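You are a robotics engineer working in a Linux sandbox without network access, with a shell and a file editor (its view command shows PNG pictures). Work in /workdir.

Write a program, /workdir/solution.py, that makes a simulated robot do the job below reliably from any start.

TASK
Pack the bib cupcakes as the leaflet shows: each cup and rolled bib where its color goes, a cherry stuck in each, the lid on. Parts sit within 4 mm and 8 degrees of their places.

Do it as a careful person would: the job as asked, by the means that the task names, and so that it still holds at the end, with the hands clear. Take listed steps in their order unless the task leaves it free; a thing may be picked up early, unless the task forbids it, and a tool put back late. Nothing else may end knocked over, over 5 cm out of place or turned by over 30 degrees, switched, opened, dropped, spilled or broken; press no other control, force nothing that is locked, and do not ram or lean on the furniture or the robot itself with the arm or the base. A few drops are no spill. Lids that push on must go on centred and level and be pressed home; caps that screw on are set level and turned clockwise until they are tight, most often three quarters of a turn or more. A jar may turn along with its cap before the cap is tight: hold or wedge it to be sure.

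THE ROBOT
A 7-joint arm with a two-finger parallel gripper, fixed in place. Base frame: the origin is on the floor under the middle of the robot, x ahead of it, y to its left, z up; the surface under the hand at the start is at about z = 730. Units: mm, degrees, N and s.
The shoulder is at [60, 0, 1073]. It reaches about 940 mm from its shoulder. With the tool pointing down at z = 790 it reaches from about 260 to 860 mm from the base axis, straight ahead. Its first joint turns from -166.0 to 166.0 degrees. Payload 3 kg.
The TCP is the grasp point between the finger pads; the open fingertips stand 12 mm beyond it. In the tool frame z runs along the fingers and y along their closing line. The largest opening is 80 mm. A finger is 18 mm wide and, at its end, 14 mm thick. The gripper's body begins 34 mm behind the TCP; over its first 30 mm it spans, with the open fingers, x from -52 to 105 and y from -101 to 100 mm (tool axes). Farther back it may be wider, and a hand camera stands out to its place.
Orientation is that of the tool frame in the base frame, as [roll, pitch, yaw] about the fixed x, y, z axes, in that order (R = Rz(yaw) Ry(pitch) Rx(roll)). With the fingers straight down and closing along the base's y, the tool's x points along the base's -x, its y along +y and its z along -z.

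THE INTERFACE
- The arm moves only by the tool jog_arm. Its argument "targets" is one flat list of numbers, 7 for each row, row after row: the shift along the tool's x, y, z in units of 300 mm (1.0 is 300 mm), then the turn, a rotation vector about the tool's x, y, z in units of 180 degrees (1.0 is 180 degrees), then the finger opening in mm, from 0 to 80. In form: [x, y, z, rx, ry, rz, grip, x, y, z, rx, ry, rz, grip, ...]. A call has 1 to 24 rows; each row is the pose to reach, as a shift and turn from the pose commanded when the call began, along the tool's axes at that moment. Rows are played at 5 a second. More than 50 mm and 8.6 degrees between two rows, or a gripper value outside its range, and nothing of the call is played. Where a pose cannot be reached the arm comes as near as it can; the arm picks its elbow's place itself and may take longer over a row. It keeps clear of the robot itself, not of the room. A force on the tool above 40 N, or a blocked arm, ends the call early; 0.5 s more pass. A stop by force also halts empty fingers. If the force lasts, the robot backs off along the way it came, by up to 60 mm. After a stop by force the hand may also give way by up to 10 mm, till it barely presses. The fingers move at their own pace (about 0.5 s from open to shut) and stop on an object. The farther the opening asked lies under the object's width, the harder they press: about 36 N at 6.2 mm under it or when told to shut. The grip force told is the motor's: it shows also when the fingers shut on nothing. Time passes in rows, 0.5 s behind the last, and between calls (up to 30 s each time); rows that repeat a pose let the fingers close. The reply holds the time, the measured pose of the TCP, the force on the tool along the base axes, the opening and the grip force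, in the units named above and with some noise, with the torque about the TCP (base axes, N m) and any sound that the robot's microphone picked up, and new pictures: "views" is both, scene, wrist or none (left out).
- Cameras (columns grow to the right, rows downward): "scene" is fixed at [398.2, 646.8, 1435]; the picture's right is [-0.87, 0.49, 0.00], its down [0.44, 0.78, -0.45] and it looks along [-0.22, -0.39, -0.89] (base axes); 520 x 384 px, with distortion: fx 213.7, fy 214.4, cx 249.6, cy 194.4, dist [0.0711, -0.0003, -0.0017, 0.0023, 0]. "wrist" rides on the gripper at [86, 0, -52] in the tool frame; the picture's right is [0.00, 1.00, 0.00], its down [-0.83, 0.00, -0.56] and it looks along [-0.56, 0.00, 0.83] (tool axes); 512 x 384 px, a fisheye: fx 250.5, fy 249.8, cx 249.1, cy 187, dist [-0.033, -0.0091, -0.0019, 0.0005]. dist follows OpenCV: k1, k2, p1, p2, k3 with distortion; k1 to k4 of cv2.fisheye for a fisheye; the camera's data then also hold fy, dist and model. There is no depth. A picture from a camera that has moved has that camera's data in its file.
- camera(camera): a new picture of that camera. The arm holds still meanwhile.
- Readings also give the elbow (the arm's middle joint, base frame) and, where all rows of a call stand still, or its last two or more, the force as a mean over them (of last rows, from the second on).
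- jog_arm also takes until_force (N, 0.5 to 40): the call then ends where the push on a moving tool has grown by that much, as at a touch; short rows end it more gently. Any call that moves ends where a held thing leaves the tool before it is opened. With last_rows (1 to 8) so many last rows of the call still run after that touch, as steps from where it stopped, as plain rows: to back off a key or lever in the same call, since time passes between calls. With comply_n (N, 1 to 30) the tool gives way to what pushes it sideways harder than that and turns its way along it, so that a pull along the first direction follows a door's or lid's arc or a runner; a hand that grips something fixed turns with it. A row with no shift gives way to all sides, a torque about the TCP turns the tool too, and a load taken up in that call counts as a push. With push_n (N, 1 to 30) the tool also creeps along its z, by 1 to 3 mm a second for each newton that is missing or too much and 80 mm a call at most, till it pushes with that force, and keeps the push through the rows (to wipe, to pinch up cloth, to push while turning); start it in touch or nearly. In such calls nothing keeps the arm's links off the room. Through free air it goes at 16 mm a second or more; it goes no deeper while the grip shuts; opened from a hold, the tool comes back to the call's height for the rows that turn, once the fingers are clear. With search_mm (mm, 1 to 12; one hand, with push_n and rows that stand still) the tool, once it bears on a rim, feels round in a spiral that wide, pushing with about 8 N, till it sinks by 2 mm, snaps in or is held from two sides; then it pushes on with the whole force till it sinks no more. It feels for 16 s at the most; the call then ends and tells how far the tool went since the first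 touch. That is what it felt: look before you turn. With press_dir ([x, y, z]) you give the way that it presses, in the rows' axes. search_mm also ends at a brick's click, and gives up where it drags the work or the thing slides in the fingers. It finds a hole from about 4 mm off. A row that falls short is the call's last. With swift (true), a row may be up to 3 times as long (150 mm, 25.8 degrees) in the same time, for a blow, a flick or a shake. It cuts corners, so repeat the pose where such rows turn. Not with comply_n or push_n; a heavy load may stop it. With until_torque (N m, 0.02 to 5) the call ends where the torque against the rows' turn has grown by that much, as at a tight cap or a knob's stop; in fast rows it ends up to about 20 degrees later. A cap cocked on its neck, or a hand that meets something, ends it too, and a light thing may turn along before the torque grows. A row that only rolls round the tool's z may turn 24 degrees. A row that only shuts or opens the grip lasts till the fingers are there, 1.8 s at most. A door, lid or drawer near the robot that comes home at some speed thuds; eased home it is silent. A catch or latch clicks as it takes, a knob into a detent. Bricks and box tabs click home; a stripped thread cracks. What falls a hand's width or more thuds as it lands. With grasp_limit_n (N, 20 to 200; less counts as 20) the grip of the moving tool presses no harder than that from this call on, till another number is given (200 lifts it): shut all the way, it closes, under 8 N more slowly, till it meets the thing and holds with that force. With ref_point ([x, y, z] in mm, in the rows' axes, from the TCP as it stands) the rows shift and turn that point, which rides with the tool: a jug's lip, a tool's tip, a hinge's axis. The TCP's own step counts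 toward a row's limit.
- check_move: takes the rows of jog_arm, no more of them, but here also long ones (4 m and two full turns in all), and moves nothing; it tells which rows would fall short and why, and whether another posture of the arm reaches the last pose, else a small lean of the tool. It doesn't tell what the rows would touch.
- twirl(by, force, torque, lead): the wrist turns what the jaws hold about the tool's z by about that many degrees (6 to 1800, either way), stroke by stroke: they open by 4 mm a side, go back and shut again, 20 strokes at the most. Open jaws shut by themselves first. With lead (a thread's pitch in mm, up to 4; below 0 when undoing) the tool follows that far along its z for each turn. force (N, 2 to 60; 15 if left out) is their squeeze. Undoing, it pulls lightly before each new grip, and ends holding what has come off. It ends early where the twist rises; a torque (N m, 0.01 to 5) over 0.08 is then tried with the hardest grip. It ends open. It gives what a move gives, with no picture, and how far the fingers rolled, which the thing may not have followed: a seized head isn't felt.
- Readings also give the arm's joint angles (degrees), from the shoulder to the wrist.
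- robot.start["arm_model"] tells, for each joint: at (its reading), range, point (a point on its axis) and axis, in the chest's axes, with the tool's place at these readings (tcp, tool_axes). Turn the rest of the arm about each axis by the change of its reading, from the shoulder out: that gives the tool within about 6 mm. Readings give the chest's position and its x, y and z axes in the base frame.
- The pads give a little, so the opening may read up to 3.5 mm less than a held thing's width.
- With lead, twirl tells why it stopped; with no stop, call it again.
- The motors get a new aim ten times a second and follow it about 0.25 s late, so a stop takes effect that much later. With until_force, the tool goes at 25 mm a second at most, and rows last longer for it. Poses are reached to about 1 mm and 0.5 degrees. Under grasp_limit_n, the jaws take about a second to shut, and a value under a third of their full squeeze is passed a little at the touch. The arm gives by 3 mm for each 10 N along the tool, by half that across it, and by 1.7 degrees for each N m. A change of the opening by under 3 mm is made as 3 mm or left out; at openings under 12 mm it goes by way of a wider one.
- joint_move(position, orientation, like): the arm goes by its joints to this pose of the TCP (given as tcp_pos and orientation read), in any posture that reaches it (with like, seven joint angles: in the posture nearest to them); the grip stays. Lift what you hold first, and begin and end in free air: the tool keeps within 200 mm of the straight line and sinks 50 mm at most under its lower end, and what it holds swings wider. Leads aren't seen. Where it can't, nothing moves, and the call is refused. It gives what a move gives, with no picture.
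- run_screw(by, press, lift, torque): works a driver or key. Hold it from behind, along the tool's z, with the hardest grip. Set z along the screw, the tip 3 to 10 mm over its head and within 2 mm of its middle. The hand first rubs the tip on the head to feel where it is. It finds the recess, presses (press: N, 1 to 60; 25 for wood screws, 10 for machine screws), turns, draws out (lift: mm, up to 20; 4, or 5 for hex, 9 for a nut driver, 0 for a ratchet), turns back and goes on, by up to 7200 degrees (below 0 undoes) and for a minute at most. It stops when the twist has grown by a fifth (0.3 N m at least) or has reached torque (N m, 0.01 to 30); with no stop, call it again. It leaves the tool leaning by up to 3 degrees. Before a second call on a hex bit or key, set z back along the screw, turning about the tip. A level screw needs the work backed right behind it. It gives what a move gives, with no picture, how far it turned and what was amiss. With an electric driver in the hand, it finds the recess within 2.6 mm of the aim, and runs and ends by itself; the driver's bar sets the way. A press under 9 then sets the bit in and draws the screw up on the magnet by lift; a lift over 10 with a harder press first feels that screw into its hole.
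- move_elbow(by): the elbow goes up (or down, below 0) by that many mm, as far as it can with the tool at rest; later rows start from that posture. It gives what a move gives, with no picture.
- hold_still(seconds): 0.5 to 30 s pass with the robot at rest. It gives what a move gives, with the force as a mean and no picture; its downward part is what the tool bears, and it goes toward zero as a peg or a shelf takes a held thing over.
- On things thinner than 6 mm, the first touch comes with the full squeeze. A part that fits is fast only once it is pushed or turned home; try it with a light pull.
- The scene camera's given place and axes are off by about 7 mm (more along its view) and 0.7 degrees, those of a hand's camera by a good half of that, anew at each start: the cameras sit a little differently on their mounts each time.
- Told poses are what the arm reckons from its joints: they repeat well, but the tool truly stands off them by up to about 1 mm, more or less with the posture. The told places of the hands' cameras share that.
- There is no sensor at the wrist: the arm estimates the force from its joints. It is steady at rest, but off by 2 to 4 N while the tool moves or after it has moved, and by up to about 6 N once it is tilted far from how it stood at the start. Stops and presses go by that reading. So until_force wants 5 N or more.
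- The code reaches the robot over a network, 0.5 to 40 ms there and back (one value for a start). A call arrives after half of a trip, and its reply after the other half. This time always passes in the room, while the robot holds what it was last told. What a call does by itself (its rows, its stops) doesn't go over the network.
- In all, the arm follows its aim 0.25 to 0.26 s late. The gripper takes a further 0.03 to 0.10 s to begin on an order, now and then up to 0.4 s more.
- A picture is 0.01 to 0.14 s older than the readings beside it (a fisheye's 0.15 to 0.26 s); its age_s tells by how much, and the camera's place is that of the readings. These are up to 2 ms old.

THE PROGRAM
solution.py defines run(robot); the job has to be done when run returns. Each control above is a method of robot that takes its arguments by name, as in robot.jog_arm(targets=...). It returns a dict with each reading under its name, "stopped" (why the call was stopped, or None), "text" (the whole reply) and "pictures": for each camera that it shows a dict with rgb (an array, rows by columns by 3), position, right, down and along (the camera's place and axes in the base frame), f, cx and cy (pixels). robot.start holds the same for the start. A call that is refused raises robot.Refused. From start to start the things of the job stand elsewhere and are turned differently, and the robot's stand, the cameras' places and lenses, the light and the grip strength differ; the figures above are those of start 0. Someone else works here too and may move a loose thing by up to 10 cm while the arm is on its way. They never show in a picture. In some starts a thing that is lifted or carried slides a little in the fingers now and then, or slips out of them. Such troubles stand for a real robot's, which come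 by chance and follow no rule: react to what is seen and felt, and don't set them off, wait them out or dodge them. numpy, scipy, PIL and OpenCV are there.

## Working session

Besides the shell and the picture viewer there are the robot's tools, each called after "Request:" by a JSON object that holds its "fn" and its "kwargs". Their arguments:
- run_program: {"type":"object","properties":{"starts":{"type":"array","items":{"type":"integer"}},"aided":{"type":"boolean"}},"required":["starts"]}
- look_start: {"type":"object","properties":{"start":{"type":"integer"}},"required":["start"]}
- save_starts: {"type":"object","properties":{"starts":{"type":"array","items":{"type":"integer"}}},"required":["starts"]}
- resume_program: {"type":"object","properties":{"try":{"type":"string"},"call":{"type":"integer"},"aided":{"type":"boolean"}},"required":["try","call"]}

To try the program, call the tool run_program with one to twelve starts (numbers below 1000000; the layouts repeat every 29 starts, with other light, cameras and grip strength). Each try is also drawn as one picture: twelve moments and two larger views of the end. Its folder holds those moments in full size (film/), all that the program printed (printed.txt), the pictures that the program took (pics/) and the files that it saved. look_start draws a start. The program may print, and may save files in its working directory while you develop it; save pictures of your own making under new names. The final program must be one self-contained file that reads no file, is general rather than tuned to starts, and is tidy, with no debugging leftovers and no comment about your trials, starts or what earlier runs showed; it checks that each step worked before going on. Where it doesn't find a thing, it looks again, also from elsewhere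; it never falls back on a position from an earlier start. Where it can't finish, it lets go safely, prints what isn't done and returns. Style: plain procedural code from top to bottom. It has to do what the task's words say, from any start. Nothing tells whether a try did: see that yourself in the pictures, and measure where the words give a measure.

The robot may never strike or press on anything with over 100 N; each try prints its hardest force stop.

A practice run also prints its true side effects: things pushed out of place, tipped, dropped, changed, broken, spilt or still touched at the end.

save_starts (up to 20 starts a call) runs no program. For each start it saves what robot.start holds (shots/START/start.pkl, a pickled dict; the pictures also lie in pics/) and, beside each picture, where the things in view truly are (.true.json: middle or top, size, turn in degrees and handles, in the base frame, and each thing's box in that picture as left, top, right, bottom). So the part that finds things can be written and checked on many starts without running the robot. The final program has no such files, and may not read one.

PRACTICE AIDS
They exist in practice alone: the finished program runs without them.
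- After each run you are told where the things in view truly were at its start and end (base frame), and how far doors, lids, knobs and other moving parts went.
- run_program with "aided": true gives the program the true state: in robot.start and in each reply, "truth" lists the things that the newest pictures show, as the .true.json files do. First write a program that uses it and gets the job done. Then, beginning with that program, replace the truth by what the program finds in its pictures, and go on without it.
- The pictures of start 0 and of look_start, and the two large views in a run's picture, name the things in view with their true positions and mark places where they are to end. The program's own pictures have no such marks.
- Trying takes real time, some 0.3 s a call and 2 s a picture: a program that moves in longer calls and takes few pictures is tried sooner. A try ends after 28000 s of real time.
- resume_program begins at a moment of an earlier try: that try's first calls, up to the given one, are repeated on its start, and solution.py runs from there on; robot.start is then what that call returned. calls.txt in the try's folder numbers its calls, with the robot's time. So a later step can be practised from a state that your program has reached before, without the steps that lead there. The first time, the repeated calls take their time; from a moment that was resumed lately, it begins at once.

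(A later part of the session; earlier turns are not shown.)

```bash
cd /workdir; cat src/c_see.py
```

```text
# ---------------------------------------------------------------- pictures

# Colours against the white table, as log(red / green) and log(blue / green): the pale and the strong end of each,
# the spread round that line, and the range of log brightness.
COLOURS = {
    "white": ((0.0, 0.0), (0.035, -0.07), 0.03, (-2.4, 1)), "slate": ((-0.035, 0.09), (-0.055, 0.125), 0.027, (-2, 0)),
    "blue": ((-0.15, 0.2), (-0.27, 0.33), 0.04, (-2, 0)), "green": ((-0.22, -0.09), (-0.35, -0.15), 0.05, (-2, 0)),
    "mint": ((-0.09, -0.03), (-0.14, -0.05), 0.03, (-2, 0)), "yellow": ((0.1, -0.46), (0.22, -0.85), 0.05, (-2, 0.2)),
    "pink": ((0.22, 0.05), (0.48, 0.03), 0.05, (-1.6, 0.2)), "red": ((0.75, 0.15), (1.3, 0.25), 0.13, (-2.5, 0)),
    "brown": ((0.13, -0.03), (0.42, -0.29), 0.055, (-4, -1.3)), "wood": ((0.13, -0.19), (0.2, -0.34), 0.04, (-1.9, 0.2)),
}


def lens_of(view):
    """Place and axes of the camera, with the measured error of its mount."""
    return view["p"] + view["R"] @ S["lens"][:3], view["R"] @ turn(S["lens"][3:])


def bend(view, angle):
    k = view["dist"]
    return angle * (1 + k[0] * angle ** 2 + k[1] * angle ** 4 + k[2] * angle ** 6 + k[3] * angle ** 8)


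def project(view, points):
    p, R = lens_of(view)
    q = (points - p) @ R
    out = size(q[..., :2]) + 1e-9
    return view["c"] + view["f"] * q[..., :2] * (bend(view, np.minimum(np.arctan2(out, q[..., 2]), 1.5)) / out)[..., None]


def ray(view, pixel):
    q = (np.asarray(pixel, float) - view["c"]) / view["f"]
    angles = np.linspace(0, 1.5, 600)
    angle = np.interp(size(q), bend(view, angles), angles)
    return lens_of(view)[1] @ np.r_[unit(q) * np.sin(angle), np.cos(angle)]


def sample(image, pixels):
    """Values of an image at these places; 0 outside of it."""
    flat = pixels.reshape(-1, 2).astype(np.float32)
    padded = np.zeros((-(-max(len(flat), 1) // 512) * 512, 2), np.float32)
    padded[:len(flat)] = flat
    values = cv2.remap(image, padded.reshape(-1, 512, 2), None, cv2.INTER_LINEAR)
    return values.reshape(-1, *image.shape[2:])[:len(flat)].reshape(pixels.shape[:-1] + image.shape[2:])


def open_part(view):
    """The part of the picture that the hand does not cover."""
    height, width = view["rgb"].shape[:2]
    mask = np.zeros((height, width), np.uint8)
    cv2.circle(mask, (width // 2, height // 2), width // 2 - 6, 1, -1)
    mask[[0, 1, -2, -1]] = 0
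    y = np.linspace(-110, 110, 23)
    body = project(view, world(view["tool"], np.c_[0 * y + 23, y, 0 * y - 33]))
    cv2.fillPoly(mask, [np.vstack([body, [[body[-1, 0], 999], [body[0, 0], 999]]]).round().astype(np.int32)], 0)
    pad = 1.0 if S["calibrated"] else 6.0
    outline = [(TIPS, 0, 14.2), (-6, 0, 15), (-20, 2, 28), (-36, 2, 40)]
    for side in -1, 1:
        for pair in zip(outline, outline[1:]):
            points = np.vstack([grid([-9 - pad, 9 + pad], side * (view["width"] / 2 + np.array([inner - pad, outer + pad])),
                                     [z + pad]) for z, inner, outer in pair])
            hull = cv2.convexHull(project(view, world(view["tool"], points)).round().astype(np.int32))
            cv2.fillConvexPoly(mask, hull, 0)
    return mask.astype(np.float32)


def view_of(picture):
    view = {"rgb": cv2.GaussianBlur(picture["rgb"].astype(np.float32), (0, 0), 0.7),
            "p": np.array(picture["position"]), "R": np.array([picture[k] for k in ("right", "down", "along")]).T,
            "f": np.array([picture["f"], picture["fy"]]), "c": np.array([picture["cx"], picture["cy"]]),
            "dist": picture["dist"], "tool": tool_at(S["pose"]), "width": S["width"]}
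    view["open"] = open_part(view)
    return view


def cover(view, points, grow=3):
    """Leave the part of the picture that these points span out of account."""
    hull = cv2.convexHull(project(view, points).round().astype(np.int32))
    cv2.fillConvexPoly(view["open"], hull, 0)
    cv2.polylines(view["open"], [hull], True, 0, 2 * grow + 1)


def look():
    time.sleep(0.4)     # pictures come late: this one is to show the arm at rest
    return view_of(S["robot"].camera(camera="wrist")["pictures"]["wrist"])


def tones(rgb):
    log = np.log(rgb + 6)
    return np.stack([log[..., 0] - log[..., 1], log[..., 2] - log[..., 1], np.log(rgb.mean(-1) + 6)], -1)


def balance(views):
    """Take the bright table as white."""
    pixels = np.vstack([view["rgb"][view["open"] > 0] for view in views])
    bright = pixels[pixels.mean(1) >= np.percentile(pixels.mean(1), 60)]
    unclipped = bright[bright.max(1) <= max(245, np.percentile(bright.max(1), 20))]
    S["white"] = np.r_[np.median(tones(unclipped), 0)[:2], np.median(tones(bright)[:, 2])].astype(np.float32)


def shade(view, colour):
    """How much each pixel looks like a colour, from 0 to 1. "light" is the log brightness, "busy" marks its edges."""
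    if "light" not in view:
        tone, odds = tones(cv2.GaussianBlur(view["rgb"], (0, 0), 0.6)) - S["white"], {}
        for key, (pale, strong, spread, (dark, bright)) in COLOURS.items():
            d, span = tone[..., :2] - np.float32(pale), np.float32(strong) - np.float32(pale)
            off = size(d - np.clip(d @ span / (span @ span), 0, 1)[..., None] * span) / spread
            off = np.hypot(off, (tone[..., 2] - np.clip(tone[..., 2], dark, bright)) / 0.15)
            odds[key] = np.exp(-0.5 * off ** 1.5)
        total = sum(odds.values()) + 0.01
        view.update({key: value / total for key, value in odds.items()}, light=np.log(view["rgb"].mean(-1) + 6))
        view["busy"] = np.minimum(np.hypot(*np.gradient(tone[..., 2])) / 0.04, 1)
        view["rosy"], view["warm"] = view["red"] + view["pink"], np.ascontiguousarray(tone[..., 0])
    return view[colour]


# ---------------------------------------------------------------- fitting the edges of a thing

PROFILES = {"cup": [(20.8, 0), (26.8, 38)],
            "bib": [(18.2, 0.8), (24.1, 41.5), (19.1, 50), (12, 54.2), (5, 55.9)],
            "cherry": [(BALL * np.cos(a), BALL * np.sin(a)) for a in np.radians(np.arange(-85, 90, 10))]}


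def line(a, b, outward, colour, count):
    """Edge points from a to b: places, directions along and across the edge, and the colour on the inner side."""
    a, b = np.array(a, float), np.array(b, float)
    points = a + (b - a) * ((np.arange(count) + 0.5) / count)[:, None]
    return points, np.tile(unit(b - a), (count, 1)), np.tile(np.array(outward, float), (count, 1)), colour


def ring(middle, radius, sign, colour, count):
    across = np.array([way(a) for a in np.arange(count) * 360 / count])
    return middle + radius * across, np.cross(UP, across), sign * across, colour


def four_times(parts):
    return [(*(a @ rz(angle).T for a in part[:3]), part[3]) for angle in range(0, 360, 90) for part in parts]


def silhouette(kind, eye, colour, count):
    points = np.vstack([ring(UP * z, r, 1, colour, 48)[0] for r, z in PROFILES[kind]])
    middle = points.mean(0)
    q = (points - eye) @ align(UP, middle - eye)
    hull = points[cv2.convexHull((100 * q[:, :2] / q[:, 2:]).astype(np.float32), returnPoints=False)[:, 0]]
    hull = np.vstack([hull, hull[:1]])
    run = np.r_[0, np.cumsum(size(np.diff(unit(hull - eye), axis=0)))]
    points = np.stack([np.interp(np.arange(count) * run[-1] / count, run, hull[:, i]) for i in range(3)], -1)
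    rays = unit(points - eye)
    along = unit(np.roll(rays, 1, 0) - np.roll(rays, -1, 0))
    across = np.cross(along, rays)
    return points, along, across * np.sign((across * (points - middle)).sum()), colour


def edges(thing, eye):
    """The edges of a thing in its own frame, as seen from a place in that frame."""
    kind = thing["kind"]
    if kind == "tool":
        return [line((9, s * 48.9, -4), (9, s * 48.9, 8), (0, -s, 0), "light", 12) for s in (-1, 1)] + \
               [line((9, s * 41, 9.1), (9, s * 48, 9.1), (0, 0, -1), "light", 12) for s in (-1, 1)]
    if kind == "insert":
        return four_times([line((-74, -77.2, PLATE), (74, -77.2, PLATE), (0, -1, 0), "yellow", 30),
                           ring(np.array([40.5, 40.5, PLATE]), 26.1, -1, "yellow", 40)])
    if kind == "box":
        return four_times([line((-76, -77.9, BOX_TOP), (76, -77.9, BOX_TOP), (0, 1, 0), "light", 24),
                           line((-79, -81, BOX_TOP), (79, -81, BOX_TOP), (0, -1, 0), "light", 24),
                           line((-82, -84.5, 0), (82, -84.5, 0), (0, -1, -1), "pink", 24)])
    if kind == "tray":
        sides = four_times([line((-9, -11.2, 0), (9, -11.2, 0), (0, -1, 0), "wood", 6)])
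        return [(points + (x, y, 20), *rest) for x, y in HOLDERS for points, *rest in sides]
    if kind == "lid":
        return four_times([line((s * 5.9, -40, 78), (s * 5.9, -82, 78), (s, 0, 0), "red", 16) for s in (-1, 1)]
                          + [line((s * 5.9, -84, 6), (s * 5.9, -84, 66), (s, 0, 0), "warm", 8) for s in (-1, 1)])
    funnel = ring(UP * 55.5, 4.5, -1, "light", 48)
    if kind == "bib" and thing.get("packed"):
        return [funnel]     # its outline lies too near the rim of its cup
    parts = [silhouette(kind, eye, thing["colour"], 36 if kind == "cherry" else 90)]
    if kind == "bib" and between(eye - UP * 55.5, UP) < 66:
        parts.append(funnel)
    if thing["colour"] == "white" and between(eye - UP * 38, UP) < 60:
        parts += [ring(UP * 38, 25.3, -1, "light", 60), ring(UP * 38, 27.2, 1, "light", 40)]
    if kind == "cherry":
        side = unit(np.cross(UP, eye))
        parts += [line(s * side * 1.55 - UP * (BALL + 2), s * side * 1.55 - UP * (STICK - 1), s * side, "wood", 12)
                  for s in (-1, 1)]
        out = unit(np.cross(side, eye + UP * STICK))
        tip = 1.6 * out * np.sign(-out[2]) - UP * (STICK - 1.6)
        parts.append(line(tip - 0.4 * side, tip + 0.4 * side, -UP, "wood", 8))
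    return parts


def hidden(thing, points, eye, inset):
    """Which points a thing hides from the eye."""
    start, step = local(thing, points), (eye - points) @ thing["R"] + 1e-9
    covered = np.zeros(len(points), bool)
    for middle, half in SOLIDS[thing["kind"]]:
        o, half = start - middle, np.array(half) - inset
        if len(half) == 2:
            a, b, c = (step[:, :2] ** 2).sum(1), (o * step)[:, :2].sum(1), (o[:, :2] ** 2).sum(1) - half[0] ** 2
            root = np.sqrt(np.maximum(b * b - a * c, 0))
            one = np.c_[(-b - root) / a, (-half[1] - o[:, 2]) / step[:, 2]]
            two = np.c_[(-b + root) / a, (half[1] - o[:, 2]) / step[:, 2]]
        else:
            one, two = (-half - o) / step, (half - o) / step
        covered |= np.maximum(np.minimum(one, two).max(1), 0) < np.minimum(np.maximum(one, two).min(1), 1)
    return covered


def in_sight(view, points, thing):
    eye = lens_of(view)[0]
    seen = sample(view["open"], project(view, points)) > 0.99
    for other in S["things"]:
        itself = other["kind"] == thing["kind"] and size(middle_of(other) - middle_of(thing)) < 35
        if not itself and other["kind"] not in ("lid", "leaflet") and seen.any():
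            seen &= ~hidden(other, points + 1.5 * unit(eye - points), eye, 0.0)
    return seen


def find_edges(view, thing, reach):
    """Search across each visible edge point. Gives points, image normals, pixel offsets (nan for none), pixels per mm."""
    eye = lens_of(view)[0]
    parts = edges(thing, local(thing, eye))
    points = world(thing, np.vstack([part[0] for part in parts]))
    along, across = (np.vstack([part[i] for part in parts]) @ thing["R"].T for i in (1, 2))
    colours = np.concatenate([[part[3]] * len(part[0]) for part in parts])
    own = thing is view["tool"]
    seen = in_sight(view, points, thing) | own
    if thing["kind"] in ("box", "insert"):
        seen &= ~hidden(thing, points, eye, 0.3)
    if thing["kind"] in ("insert", "tray"):
        seen &= (across * unit(eye - points)).sum(1) < 0.1
    if thing["kind"] == "cherry":
        seen &= (colours == "red") | (size(np.cross(thing["p"] - points, unit(eye - points))) > BALL + 0.5)
    points, along, across, colours = points[seen], along[seen], across[seen], colours[seen]
    pixels = project(view, points)
    normal = unit(project(view, points + 0.1 * along) - pixels)[:, ::-1] * [1, -1]
    normal *= np.sign((normal * (project(view, points + 0.1 * across) - pixels)).sum(1))[:, None]
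    scale = view["f"][0] / size(points - eye)
    if not len(points):
        return points, normal, scale, scale
    limit = np.maximum(reach * scale, 1.6)
    s = np.arange(-int(2 * limit.max()) - 6, int(2 * limit.max()) + 7) / 2
    where = pixels[:, None] + normal[:, None] * s[:, None]
    free = (sample(view["open"], where) > 0.99) | own
    rgb = sample(view["rgb"], where)
    change = size(np.roll(rgb, 1, 1) - np.roll(rgb, -1, 1))
    match = np.zeros(change.shape)
    for colour in set(colours):
        value = sample(shade(view, colour), where[colours == colour])
        if colour in ("light", "warm"):
            match[colours == colour] = np.clip(12 * (np.roll(value, 2, 1) - np.roll(value, -2, 1)), 0, 1)
        else:
            match[colours == colour] = np.roll(value, 4, 1) - np.roll(value, -4, 1)
    if thing["kind"] in ROUND and reach < 4.5:
        shaded = (local(thing, points)[:, 2] < 36) & (colours != "wood")
        match = np.maximum(match, 0.4 * (change > 5) * shaded[:, None])
    before, after = np.roll(change, 1, 1), np.roll(change, -1, 1)
    good = (change >= before) & (change >= after) & (change > 3) & (match > 0.3) & (abs(s) <= limit[:, None]) \
        & np.roll(free, 3, 1) & np.roll(free, -3, 1)
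    score = good * match * np.sqrt(change) * (1.3 - abs(s) / limit[:, None])
    best = np.arange(len(points)), score.argmax(1)
    offset = s[best[1]] + 0.25 * (before - after)[best] / np.minimum((before + after - 2 * change)[best], -1e-6)
    return points, normal, np.where(score[best] > 0, offset, np.nan), scale


def fit(thing, views, spread, reach=8.0, frame=None, lens=False, pads=False):
    """Move a thing until its edges match the pictures. Returns the share of the visible edge points that match.

    spread is how far it may be off along and about the axes of the frame, by default level ones through its place.
    With lens, the camera's mount is fitted too; with pads, the open fingers help with that.
    """
    prior = 1 / np.r_[spread, [8, 8, 8, 1, 1, 1] if lens else []] ** 2
    total, share = np.zeros(len(prior)), 0.0
    for near in np.geomspace(reach, 1.2, 7).tolist() + [1.2] * 2:
        rows, misses, weights, matched = [], [], [], []
        pivot, R = (frame["p"], frame["R"]) if frame else (thing["p"], np.eye(3))
        for view, shape in [(v, thing) for v in views] + [(v, v["tool"]) for v in views if pads]:
            points, normal, offset, scale = find_edges(view, shape, near)
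            matched += list(abs(offset) < np.maximum(1.0 * scale, 0.8))
            points, normal, offset, scale = (a[np.isfinite(offset)] for a in (points, normal, offset, scale))
            pixels, columns = project(view, points), []
            for step in list(R.T) + [np.cross(axis, points - pivot) * np.pi / 180 for axis in R.T]:
                columns.append(project(view, points + 0.01 * step * (shape is thing)) - pixels)
            for step in np.eye(6) if lens else []:
                S["lens"] += 0.01 * step
                columns.append(project(view, points) - pixels)
                S["lens"] -= 0.01 * step
            rows.append((np.array(columns) * normal).sum(-1).T * 100)
            misses.append(offset)
            weights.append((1 if shape is thing else 3) / (1 + (offset / np.maximum(0.35 * near * scale, 0.5)) ** 2))
        rows, misses, weights = np.vstack(rows), np.concatenate(misses), np.concatenate(weights)
        if len(misses) < 8:
            return 0.0
        change = np.linalg.solve(rows.T * weights @ rows + np.diag(prior), rows.T * weights @ misses - prior * total)
        total += change
        thing["p"] = pivot + R @ change[:3] + turn(R @ change[3:6]) @ (thing["p"] - pivot)
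        thing["R"] = turn(R @ change[3:6]) @ thing["R"]
        if lens:
            S["lens"] += change[6:]
        share = np.sum(matched) / max(len(matched), 20)
    return share


# ---------------------------------------------------------------- searching for things

def probes(thing):
    """Where a thing shows which colour: colour, weight and points, each from the thing's place."""
    kind = thing["kind"]
    if kind == "leaflet":
        def face(x, up):
            return grid(x, up, [0]) @ thing["R"].T
        return [("rosy", 0.5, face(range(107, 190, 10), [73])), ("rosy", 0.4, face([147], [35, 55, 91, 111])),
                ("rosy", -0.6, face([125, 170], [55, 91])), ("rosy", 0.2, face([-50, 49], [91])),
                ("yellow", 0.5, face([-75, -52, -30], [212])), ("busy", 0.2, face([-160, -140], [55, 73]))]
    if kind == "tray":
        inner, outer = (np.vstack([grid([-x, x], range(-160, 161, 40), [10]), grid(range(-100, 101, 40), [-y, y], [10])])
                        for x, y in ((124, 179), (138, 193)))
        return [("slate", 1, inner), ("slate", -0.7, outer), ("slate", 0.5, grid([-60, 0, 60], [-120, -40, 40, 100], [10])),
                ("wood", 0.6, np.vstack([grid([x - 5, x + 5], [y - 5, y + 5], [15]) for x, y in HOLDERS]))]
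    if kind in ("box", "insert", "lid"):
        side = np.linspace(-70, 70, 8)
        parts = {"box": [("pink", 1.2, grid(side, [84], [11])), ("pink", -1.2, grid(side, [104], [11])),
                         ("pink", -1.2, grid([0, 40], [40], [11])), ("busy", 0.6, grid(side, [79.5], [BOX_TOP]))],
                 "insert": [("yellow", 1, np.vstack([grid(side, [72], [PLATE]), grid([0], [25, 50], [PLATE])])),
                            ("yellow", -1, grid([30, 50], [30, 50], [PLATE])),
                            ("yellow", -0.5, grid(side, [88], [PLATE]))],
                 "lid": [("red", 1, grid([0], range(10, 81, 10), [78])), ("red", 0.3, grid([0], [85], [30, 60])),
                         ("red", -1, grid([-18, 18], [45, 70], [78]))]}[kind]
        return [(colour, weight, np.vstack([points @ rz(a).T for a in range(0, 360, 90)]))
                for colour, weight, points in parts]
    pitch = 4 if kind == "cherry" else 9
    shape = make(kind, [0, 0, 0], thing["R"])
    height = 0 if kind == "cherry" else shell(shape)[:, 2].mean().round()
    flat = grid(pitch * np.arange(-9, 10), pitch * np.arange(-9, 10), [height])
    solid = np.vstack([flat + UP * z for z in ((-12, 0, 12) if pitch == 9 else (0,))])
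    gap = distance(shape, flat)
    parts = [(thing["colour"], 1, solid[distance(shape, solid) < -2.5]),
             (thing["colour"], -1, flat[(gap > 0.8 * pitch) & (gap < 1.8 * pitch)])]
    if thing["colour"] == "white":
        parts.append(("busy", 0.5, world(shape, ring(UP * 38, 26.5, 1, None, 16)[0]).round() // 6 * 6 + 3))
    return parts


def search(model, views, extent, yaws=(0,), count=1, apart=30):
    """The best places for a thing within an extent of its place, at its height, with their scores."""
    pitch = 2.0 if model["kind"] == "cherry" else 3.0
    parts = probes(model)
    own = yaw(model) if model["kind"] in ("box", "insert", "lid", "tray") else 0
    margin = int(max(size(part[2][:, :2]).max() for part in parts) / pitch) + 2
    inner = int(extent / pitch)
    ticks = pitch * np.arange(-inner - margin, inner + margin + 1)
    plane = np.stack([*np.meshgrid(ticks, ticks, indexing="ij"), np.zeros((len(ticks),) * 2)], -1) + model["p"]
    scores = np.zeros((len(yaws), 2 * inner + 1, 2 * inner + 1), np.float32)
    for z in {z for part in parts for z in part[2][:, 2]}:
        pixels = [project(view, plane + UP * z) for view in views]
        weights = [sample(view["open"], q) * (300 / size(plane - view["p"])) ** 3 for view, q in zip(views, pixels)]
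        for colour, weight, points in parts:
            if z in points[:, 2]:
                seen = sum(w * sample(shade(view, colour), q) for view, q, w in zip(views, pixels, weights))
                seen = cv2.GaussianBlur((seen / (sum(weights) + 1e-3)).astype(np.float32), (0, 0), 0.8)
                seen *= weight / len(points)
                for score, angle in zip(scores, yaws):
                    for i, j in (points[points[:, 2] == z] @ rz(own + angle).T / pitch).round().astype(int)[:, :2] + margin:
                        score += seen[i:i + len(score), j:j + len(score)]
    plane, best, found = plane[margin:-margin, margin:-margin], scores.max(0), []
    for _ in range(count):
        i, j = np.unravel_index(best.argmax(), best.shape)
        found.append(dict(model, p=plane[i, j], R=rz(yaws[scores[:, i, j].argmax()]) @ model["R"], score=best[i, j]))
        best[size(plane - plane[i, j]) < apart] = -9
    return found
```

```bash
cd /workdir; cat src/d_find.py
```

```text
# ---------------------------------------------------------------- reading the pictures

def fan(angles, step):
    """Directions all round that stand off from straight down by these angles."""
    return np.array([way(heading) * np.sin(angle) - UP * np.cos(angle) for angle in np.radians(angles)
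                     for heading in np.linspace(0, 360, int(360 * np.sin(angle) / step) + 1, endpoint=False)])


def heart_marks(box, view):
    """For each wall that the picture shows well, by its quarter turns from the front: how clear a heart is on it."""
    marks, eye = {}, lens_of(view)[0]
    for quarter in range(4):
        wall = dict(box, R=box["R"] @ rz(90 * quarter))
        strip = world(wall, grid(range(-70, 71, 2), [-84.5], [8, 11, 14]))
        middle = world(wall, [0, -84.5, 11])
        if size(np.diff(project(view, np.array([middle - UP * 11, middle + UP * 11])), axis=0))[0] > 9 \
                and local(wall, eye)[1] < -110 and in_sight(view, strip, box).mean() > 0.95:
            warm = sample(shade(view, "warm"), project(view, strip)).reshape(-1, 3).mean(1)
            marks[quarter] = np.convolve(warm[30:41], np.ones(4) / 4, "valid").max() - np.median(warm)
    return marks


def legs_mark(insert, views):
    """Above 0 if the insert's folded legs, and so its tab, run along its x axis; below 0 if across."""
    total = weights = 1e-9
    for view, quarter in itertools.product(views, range(4)):
        side = dict(insert, R=insert["R"] @ rz(90 * quarter))
        points = world(side, grid(range(-50, 51, 5), [-77.2], [8]))
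        seen = in_sight(view, points, insert) & (local(side, lens_of(view)[0])[1] < -77)
        high = size(project(view, points + UP * 10) - project(view, points))
        weight = seen * np.maximum(high - 1.2, 0)
        total += (-1) ** quarter * weight @ (2 * sample(shade(view, "yellow"), project(view, points)) - 1)
        weights += weight.sum()
    return total / weights


def showing(thing, views):
    """The share of a cup, bib or cherry that shows its colour where it is thought to be; None if it is out of sight."""
    spread = grid([-1, 0, 1], [-1, 0, 1], [0])
    points = world(thing, {"cup": spread * 12 + UP * 36, "bib": spread * 10 + UP * 48, "cherry": spread * 3}[thing["kind"]])
    values = np.concatenate([sample(shade(view, thing["colour"]), project(view, points))[in_sight(view, points, thing)]
                             for view in views])
    return values.mean() if len(values) > 4 else None


def aim_stick(cherry, views, directions):
    """Turn a cherry so that its stick points in that one of the directions where the pictures show it best."""
    marks, run = 0, np.r_[12:34, 36:42]
    for view in views:
        points = cherry["p"] + run[:, None, None] * directions
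        side = 4.5 * unit(np.cross(directions, lens_of(view)[0] - cherry["p"]))
        on, left, right = (sample(shade(view, "wood"), project(view, points + s * side)) for s in (0, 1, -1))
        marks += np.where(run < STICK, 1 / 22, -1 / 12) @ ((on - (left + right) / 2) * sample(view["open"], project(view, points)))
    cherry["R"] = align(-UP, directions[marks.argmax()])
    return marks.max() / len(views)


def floor_at(p):
    """Height of the surface that a loose thing at this place rests on."""
    return TRAY_FLOOR if (abs(local(S["tray"], p)[:2]) < [130, 185]).all() else TABLE


def refit(thing, views, reach=8.0):
    """Fit a thing that rests where it is thought to, within what its support allows."""
    spread = {"tray": [5, 5, 0.01, 0.01, 0.01, 3], "insert": [9, 9, 1, 1, 1, 5], "lid": [9, 9, 0.2, 0.2, 0.2, 5],
              "cherry": [5, 5, 0.01, 0.01, 0.01, 3]}.get(thing["kind"], [9, 9, 0.01, 0.01, 0.01, 5])
    thing["share"] = fit(thing, views, spread, reach)
    return thing["share"]


def posed(thing, middle, heading, angle):
    """A copy of a round thing with its middle at a place and its axis leaning by an angle towards a heading."""
    R = rz(heading) @ turn([0, angle, 0])
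    return dict(thing, R=R, p=middle - R[:, 2] * MIDDLE[thing["kind"]])


def rested(thing):
    """A copy of a round thing, raised or lowered until it touches the tray or the table."""
    angle = np.radians(lean(thing))
    height = max(r * np.sin(angle) - z * np.cos(angle) for r, z in PROFILES[thing["kind"]])
    return dict(thing, p=np.r_[thing["p"][:2], floor_at(middle_of(thing)) + height])


def find_loose(kind, colour, count, views, middle, extent):
    """The cups or bibs of a colour that the pictures show standing or lying outside the box."""
    found = []
    for thing in search(make(kind, np.r_[middle[:2], TRAY_FLOOR], colour=colour), views, extent, count=count + 3, apart=40):
        if thing["score"] > 0.4 and min(abs(local(S[key], thing["p"])[:2]).max() for key in ("box", "lid")) > 100:
            upright = [rested(dict(thing, p=thing["p"] + shift)) for shift in (0, *(9 * way(a) for a in (0, 120, 240)))]
            best = max(upright, key=lambda each: refit(each, views, 12))
            if best["share"] < 0.7 and len(found) < count:
                lying = [rested(posed(thing, middle_of(thing), heading, 81)) for heading in range(0, 360, 30)]
                best = max([best] + lying, key=lambda each: refit(each, views, 12) - 0.12 * (lean(each) > 45))
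            if best["share"] > 0.35 and all(size(middle_of(best) - middle_of(other)) > 35 for other in found):
                found.append(best)
    return sorted(found, key=lambda thing: -thing["score"] - thing["share"])[:count]


def blocks():
    """Where the balls of the cherries are when they stand straight in their blocks."""
    return world(S["tray"], [[x, y, 39.5] for x, y in HOLDERS])


def find_cherries(count, views, middle, extent):
    """The cherries that stand in their blocks or lie about, from pictures that were taken from different places."""
    found, views = [], [dict(view, open=view["open"].copy()) for view in views]
    for view in views:
        cover(view, world(S["box"], grid([-80, 80], [-80, 80], [BOX_TOP, 80])), 0)
    for place in blocks():
        cherry = search(make("cherry", place, colour="red"), views, 5)[0]
        if min([1] + [s for s in (showing(cherry, [view]) for view in views) if s is not None]) > 0.5 and cherry["score"] > 0.5:
            found.append(cherry)
    for cherry in found:
        for view in views:
            cover(view, world(cherry, corners("cherry")[:24] * 0.8), 1)
    lying = search(make("cherry", np.r_[middle[:2], TRAY_FLOOR + BALL - 2], colour="red"), views, extent, count=12, apart=14)
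    for cherry in lying:
        if cherry["score"] > 0.4 and all(distance(S[key], cherry["p"]) > 12 for key in ("box", "lid", "leaflet")):
            cherry["p"][2] = floor_at(cherry["p"]) + BALL
            if refit(cherry, views, 5) > 0.15:
                aim_stick(cherry, views, fan([78], 4))
                found.append(cherry)
    return found[:count]


# ---------------------------------------------------------------- looking round

def overlook(p, height, ahead=0.27, turns=(0, 35, -35, 70)):
    """Poses from which the camera sees a place well, the best first."""
    poses = [aimed(p, bearing(p) + angle, tilt) for angle in turns for tilt in (0, -10, 10, -20, 20, 30)]
    return [shifted(pose, axes(pose) @ [ahead * height, 0, -height]) for pose in poses]


def visit(poses):
    """A picture from the first of these poses that the arm gets to, as a list: empty if it gets to none."""
    if not travel(poses):
        return []
    square_up()
    view = look()
    if S["load"] is not None and S["load"]["kind"] != "lid":
        cover(view, shell(outside(view["tool"], S["load"])))
    return [view]


def keep(thing):
    """Enter the only thing of its kind."""
    S["things"] = [other for other in S["things"] if other["kind"] != thing["kind"]] + [thing]
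    S[thing["kind"]] = thing


def forget(thing):
    S["things"] = [other for other in S["things"] if other is not thing]


def glance(angle):
    return visit([aimed(way(angle) * 450 + UP * 1060, angle)])


def find_large(kind, views):
    """The best match for the tray, insert, lid or leaflet round the box."""
    box = S["box"]["p"]
    if kind == "leaflet":
        model = make(kind, box + way(bearing(box)) * 220, turn([58, 0, 0]))
        return search(model, views, 220, bearing(box) - 90 + np.arange(-45, 46, 3))[0]
    if kind == "tray":
        return search(make(kind, box), views, 500, range(0, 360, 4))[0]
    return search(make(kind, box + UP * 5), views, 560, range(0, 90, 4))[0]


def survey():
    """Look over the table from high up until the box and what stands round it are found."""
    start = bearing(S["pose"])
    angles, views, boxes, wanted = [], [], [], [start]
    while wanted and len(angles) < 10:
        angles.append(wanted[0])
        views += glance(wanted[0])
        balance(views)
        boxes += search(make("box", way(wanted[0]) * 650 + UP * TABLE), views[-1:], 520, range(0, 90, 5))
        box = max(boxes, key=lambda thing: thing["score"])
        wanted = [bearing(box["p"]) + angle for angle in (0, -27, 27) if box["score"] > 0.7]
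        wanted += [start + angle for angle in (45, -45) if box["score"] < 0.85]
        wanted = [angle for angle in wanted if min(abs(angle - np.array(angles))) > 10]
    keep(search(make("box", box["p"]), views, 60, range(0, 90, 2))[0])
    for kind, least in ("tray", 1.0), ("insert", 0.5), ("lid", 0.45), ("leaflet", 0.85):
        thing = find_large(kind, views)
        for angle in -50, 50:
            if thing["score"] < least:
                views += glance(bearing(box["p"]) + angle)
                thing = find_large(kind, views)
        if thing["score"] < least and kind != "leaflet":
            raise Trouble("the %s was not found" % kind)
        keep(thing)
    outline = np.vstack([shell(S[kind]) for kind in ("box", "tray", "insert", "lid")] + [S["leaflet"]["p"], UP])
    S["area"] = cv2.convexHull(outline[:, :2].astype(np.float32))
    return views


def calibrate(far):
    """Measure how the hand's camera sits on its mount, from pictures of the insert from all round."""
    insert, near = S["insert"], []
    for angle, tilt in (-90, -25), (0, 0), (90, 0):
        heading = bearing(insert["p"]) + angle
        near += visit([aimed(insert["p"] + UP * up + way(heading) * tilt / 2.5, heading + more, tilt)
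                       for more in (0, -20, 20) for up in (115, 140, 165)])
    fit(insert, far + near, [20, 20, 10, 3, 3, 10], 12, lens=True)
    fit(insert, far + near, [20, 20, 10, 3, 3, 10], 4, lens=True, pads=True)
    if len(near) < 2 or min(fit(dict(insert), [view], [0.01] * 6, 1.2) for view in near) < 0.7:
        S["lens"] = np.zeros(6)
        raise Trouble("the pictures of the insert do not agree")
    S["calibrated"] = True
    if legs_mark(insert, far + near) < 0:
        insert["R"] = insert["R"] @ rz(90)
    for kind, turns in ("box", range(-6, 7)), ("tray", range(-6, 7)), ("lid", range(-6, 7)), ("leaflet", range(-6, 7, 2)):
        keep(search(S[kind], far, 25, turns)[0])
    refit(S["lid"], far + near, 6)


def move_box(box):
    """Enter the box's new place; what is packed goes with it."""
    for thing in S["things"]:
        if thing.get("packed"):
            thing.update(outside(box, inside(S["box"], thing)))
    S["box"].update(box)


def track_box(views, reach=6.0):
    """Measure the box again where it was. Returns whether it is there."""
    box = dict(S["box"])
    found = bool(views) and refit(box, views, reach) > 0.4
    if found:
        move_box(box)
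    return found


def follow_up(thing, views):
    """Measure a thing again that may have shifted a little. Returns whether the pictures show it well enough."""
    again = dict(thing)
    found = bool(views) and fit(again, views, [2, 2, 0.01, 0.01, 0.01, 1], 3.5) > 0.6
    if found:
        thing.update(again)
    return found


def find_box():
    """Look for the box round its last place, from more and more sides."""
    old, views = dict(S["box"]), []
    for aside in 0, 170, -170:
        views += visit(overlook(old["p"] + way(bearing(old["p"]) + 90) * aside, 280))
        move_box(search(old, views, 160, range(-44, 45, 2))[0] if views else old)
        if S["box"].get("score", 0) > 0.7 and track_box(views):
            return
    move_box(old)
    raise Trouble("the box was not found")


def find_front():
    """Look at the walls of the box until the heart shows, and turn the box's frame to that wall."""
    box, plain = S["box"], []
    for quarter in sorted(range(4), key=lambda q: abs(wrap(yaw(box) + 90 * q + 60 - bearing(box["p"])))):
        heading = yaw(box) + 90 * quarter + 90
        views = visit([aimed(box["p"] + UP * 120 - way(heading) * back, heading, tilt)
                       for back, tilt in ((70, 0), (70, -12), (55, -12), (55, -25), (30, -25))])
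        if views and not track_box(views, 10):
            find_box()
            raise Trouble("the box has moved")
        mark = heart_marks(box, views[0]).get(quarter) if views else None
        if mark is not None and mark > 0.12:
            break
        if mark is not None and mark < 0.05:
            plain.append(quarter)
    else:
        if len(plain) != 3:
            raise Trouble("the heart on the box was not found")
        quarter = 6 - sum(plain)
    box["R"] = box["R"] @ rz(90 * quarter)
    S["front"] = True


def find_flat(kind):
    """Look for the insert or the lid round its last place, where it may lie askew on something."""
    old, views = S[kind], []
    place = np.r_[old["p"][:2], TABLE]
    for aside in 0, 150, -150:
        views += visit(overlook(place + way(bearing(place) + 90) * aside, 270))
        if len(views) > 1:
            starts = [search(make(kind, place + UP * z), views, 220, range(0, 90, 3))[0] for z in (5, 22, 40)]
            thing, level = dict(max(starts, key=lambda start: start["score"])), starts[0]
            for reach in 14, 6:
                thing["share"] = fit(thing, views, [10, 10, 10, 8, 8, 5], reach)
            if refit(level, views) > thing["share"] - 0.1:
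                thing = level
            if thing["score"] > 0.35 and thing["share"] > 0.55:
                if kind == "insert" and legs_mark(thing, views) < 0:
                    thing["R"] = thing["R"] @ rz(90)
                keep(thing)
                return thing
    raise Trouble("the %s was not found" % kind)


def sort_of(thing):
    return thing["kind"], thing["colour"]


def lose(thing):
    """Count a thing as loose, and as one that has to be looked for near its place."""
    thing["packed"], S["lost"][sort_of(thing)] = None, thing


def missing(sort):
    """How many things of a kind and colour are not packed yet."""
    return sum(task[:2] == sort for task in open_tasks())


def track_tray(views):
    """Measure the tray again near its last place. Returns whether it is there."""
    tray = search(S["tray"], views, 130, range(-30, 31, 2))[0] if views else {"score": 0}
    found = tray["score"] > 1 and refit(tray, views) > 0.3
    if found:
        keep(tray)
    return found


def read_tray(sort):
    """Look over the tray afresh and enter what is on it. Returns the loose things of one kind and colour."""
    views, found = [], []
    for angle, ahead, height in (0, 0.27, 225), (70, 0.1, 215), (-45, 0.27, 260), (140, 0.2, 300):
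        views += visit(overlook(S["tray"]["p"] + UP * 5, height, ahead, [angle, angle * 0.7 + 15]))
        if len(views) < (2 if sort[0] == "cherry" else 1):
            continue
        track_tray(views)
        S["things"] = [thing for thing in S["things"] if thing["kind"] not in ROUND or thing.get("packed")]
        middle, complete = S["tray"]["p"], True
        for other in [("bib", bib) for _, _, bib in PLAN] + [("cup", "brown"), ("cup", "white")]:
            found = find_loose(*other, missing(other), views, middle, 290) if missing(other) else []
            complete &= len(found) == missing(other) and all(lean(thing) < 45 for thing in found)
            S["things"] += found
        if sort[0] == "cherry":
            S["things"] += find_cherries(missing(sort), views, middle, 290)
        else:
            S["things"] += [make("cherry", place, colour="red") for place in blocks()]
        found = [thing for thing in S["things"] if sort_of(thing) == sort and not thing.get("packed")]
        if found and (complete or len(views) > 1):
            break
    return found


def views_round(p, height, ahead=0.0):
    """Pictures of a place from two sides."""
    S["opening"] = 80.0
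    views = visit(overlook(p, height, ahead, [np.clip(S["pose"][3] - bearing(p), -40, 130), 45, 0]))
    first = S["pose"][3] - bearing(p)
    side = 1 if first < 45 else -1
    return views + visit(overlook(p, height, ahead, [first + side * angle for angle in (100, 70, -70, 45)]))


def examine(thing):
    """Find a round thing's place and attitude afresh from two sides, whatever it rests on. Returns the pictures."""
    middle, kind = middle_of(thing), thing["kind"]
    views = views_round(middle, 75 if kind == "cherry" else 110)
    if len(views) < 2:
        raise Trouble("no way to look at the %s" % name(thing))
    if kind == "cherry":
        best = max((search(dict(thing, p=middle + UP * z, R=np.eye(3)), views, 20)[0] for z in range(-12, 13, 3)),
                   key=lambda each: each["score"])
        fit(best, views, [4, 4, 4, 0.01, 0.01, 0.01], 4)
        best["mark"] = aim_stick(best, views, fan(range(36, 111, 4), 4))
        if best["mark"] < 0.6:
            best["R"] = np.eye(3)
    else:
        same = dict(thing)
        starts = [posed(thing, middle, heading, angle) for angle, step in ((0, 360), (40, 60), (81, 30), (112, 45))
                  for heading in range(0, 360, step)]
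        for start, reach in itertools.product(starts, (12, 4)):
            start["share"] = fit(start, views, [8, 8, 8, 12, 12, 12], reach, make("frame", middle_of(start)))
        best = max(starts, key=lambda start: start["share"])
        if refit(same, views) > best["share"] - 0.12:
            best = same
    if best["score"] < 0.7 if kind == "cherry" else best["share"] < 0.5:
        raise Trouble("the %s is not where it was" % name(thing))
    thing.update(best)
    return views


def spots_near(sort, place):
    """Where two pictures of a place seem to show a round thing: on the table, on the tray or in the box."""
    views = views_round(place, 240, 0.2)
    for view, thing in itertools.product(views, S["things"]):
        if sort_of(thing) == sort:
            cover(view, shell(thing), 1)
    low, step, high = (6, 8, 72) if sort[0] == "cherry" else (-2, 12, 50)
    areas = [(place + UP * low, 240)]
    if size(S["box"]["p"] - place) < 260:
        areas += [(np.r_[S["box"]["p"][:2], TRAY_FLOOR + z], 85) for z in range(low + step, high, step)]
    spots = [spot for middle, extent in areas if views
             for spot in search(make(sort[0], middle, colour=sort[1]), views, extent, count=4)
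             if spot["score"] > 0.35 and min(distance(S[key], middle_of(spot)) for key in ("box", "lid", "leaflet")) > 3]
    spots.sort(key=lambda spot: -spot["score"])
    return [spot for i, spot in enumerate(spots) if all(size(spot["p"] - other["p"]) > 35 for other in spots[:i])]


def find_near(sort, place):
    """Look for a round thing near a place. Returns None if it is not there."""
    for thing in spots_near(sort, np.r_[place[:2], TRAY_FLOOR])[:3]:
        S["things"].append(thing)
        try:
            examine(thing)
            lose(thing)
            return thing
        except Trouble:
            forget(thing)
    return None


def find_fallen(sort, place):
    """Look for a round thing near a place, and then farther and farther from it."""
    others = [way(bearing(S["box"]["p"]) + angle) * reach + UP * place[2]
              for reach, angles in ((430, (-80, -40, 0, 40, 80)), (760, (-65, -39, -13, 13, 39, 65))) for angle in angles]
    others = [p for p in others if over_work(p) and size(p - place) > 120]
    for middle in [place] + sorted(others, key=lambda p: size(p - place)):
        thing = find_near(sort, middle)
        if thing is not None:
            return thing
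    raise Trouble("no %s was found" % name(make(sort[0], place, colour=sort[1])))


def measure_stick(cherry):
    """Find which way the stick of a lying cherry points, from both of its sides."""
    planes = []
    for angles in (90, 60, 120), (-90, -60, -120), (0,), (180,):
        headings = [bearing(cherry["R"][:, 2]) + angle - bearing(cherry["p"]) for angle in angles]
        for view in visit(overlook(cherry["p"], 70, 0, headings)) if len(planes) < 2 else []:
            cherry["p"] = search(dict(cherry, R=np.eye(3)), [view], 12)[0]["p"]
            refit(cherry, [view], 3)
            if aim_stick(cherry, [view], fan([78], 4)) < 0.2 or fit(cherry, [view], [5, 5, 0.01, 3, 3, 3], 2) < 0.5:
                raise Trouble("the cherry is not where it was")
            planes.append(unit(np.cross(lens_of(view)[0] - cherry["p"], cherry["R"][:, 2])))
    if len(planes) == 2 and size(np.cross(*planes)) > 0.3:
        axis = unit(np.cross(*planes))
        cherry["R"] = align(UP, axis * np.sign(axis @ cherry["R"][:, 2]))
    if 70 < lean(cherry) < 85 and abs(rested(cherry)["p"][2] - cherry["p"][2]) < 3:
        cherry.update(rested(posed(cherry, cherry["p"], bearing(cherry["R"][:, 2]), 78)))
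```

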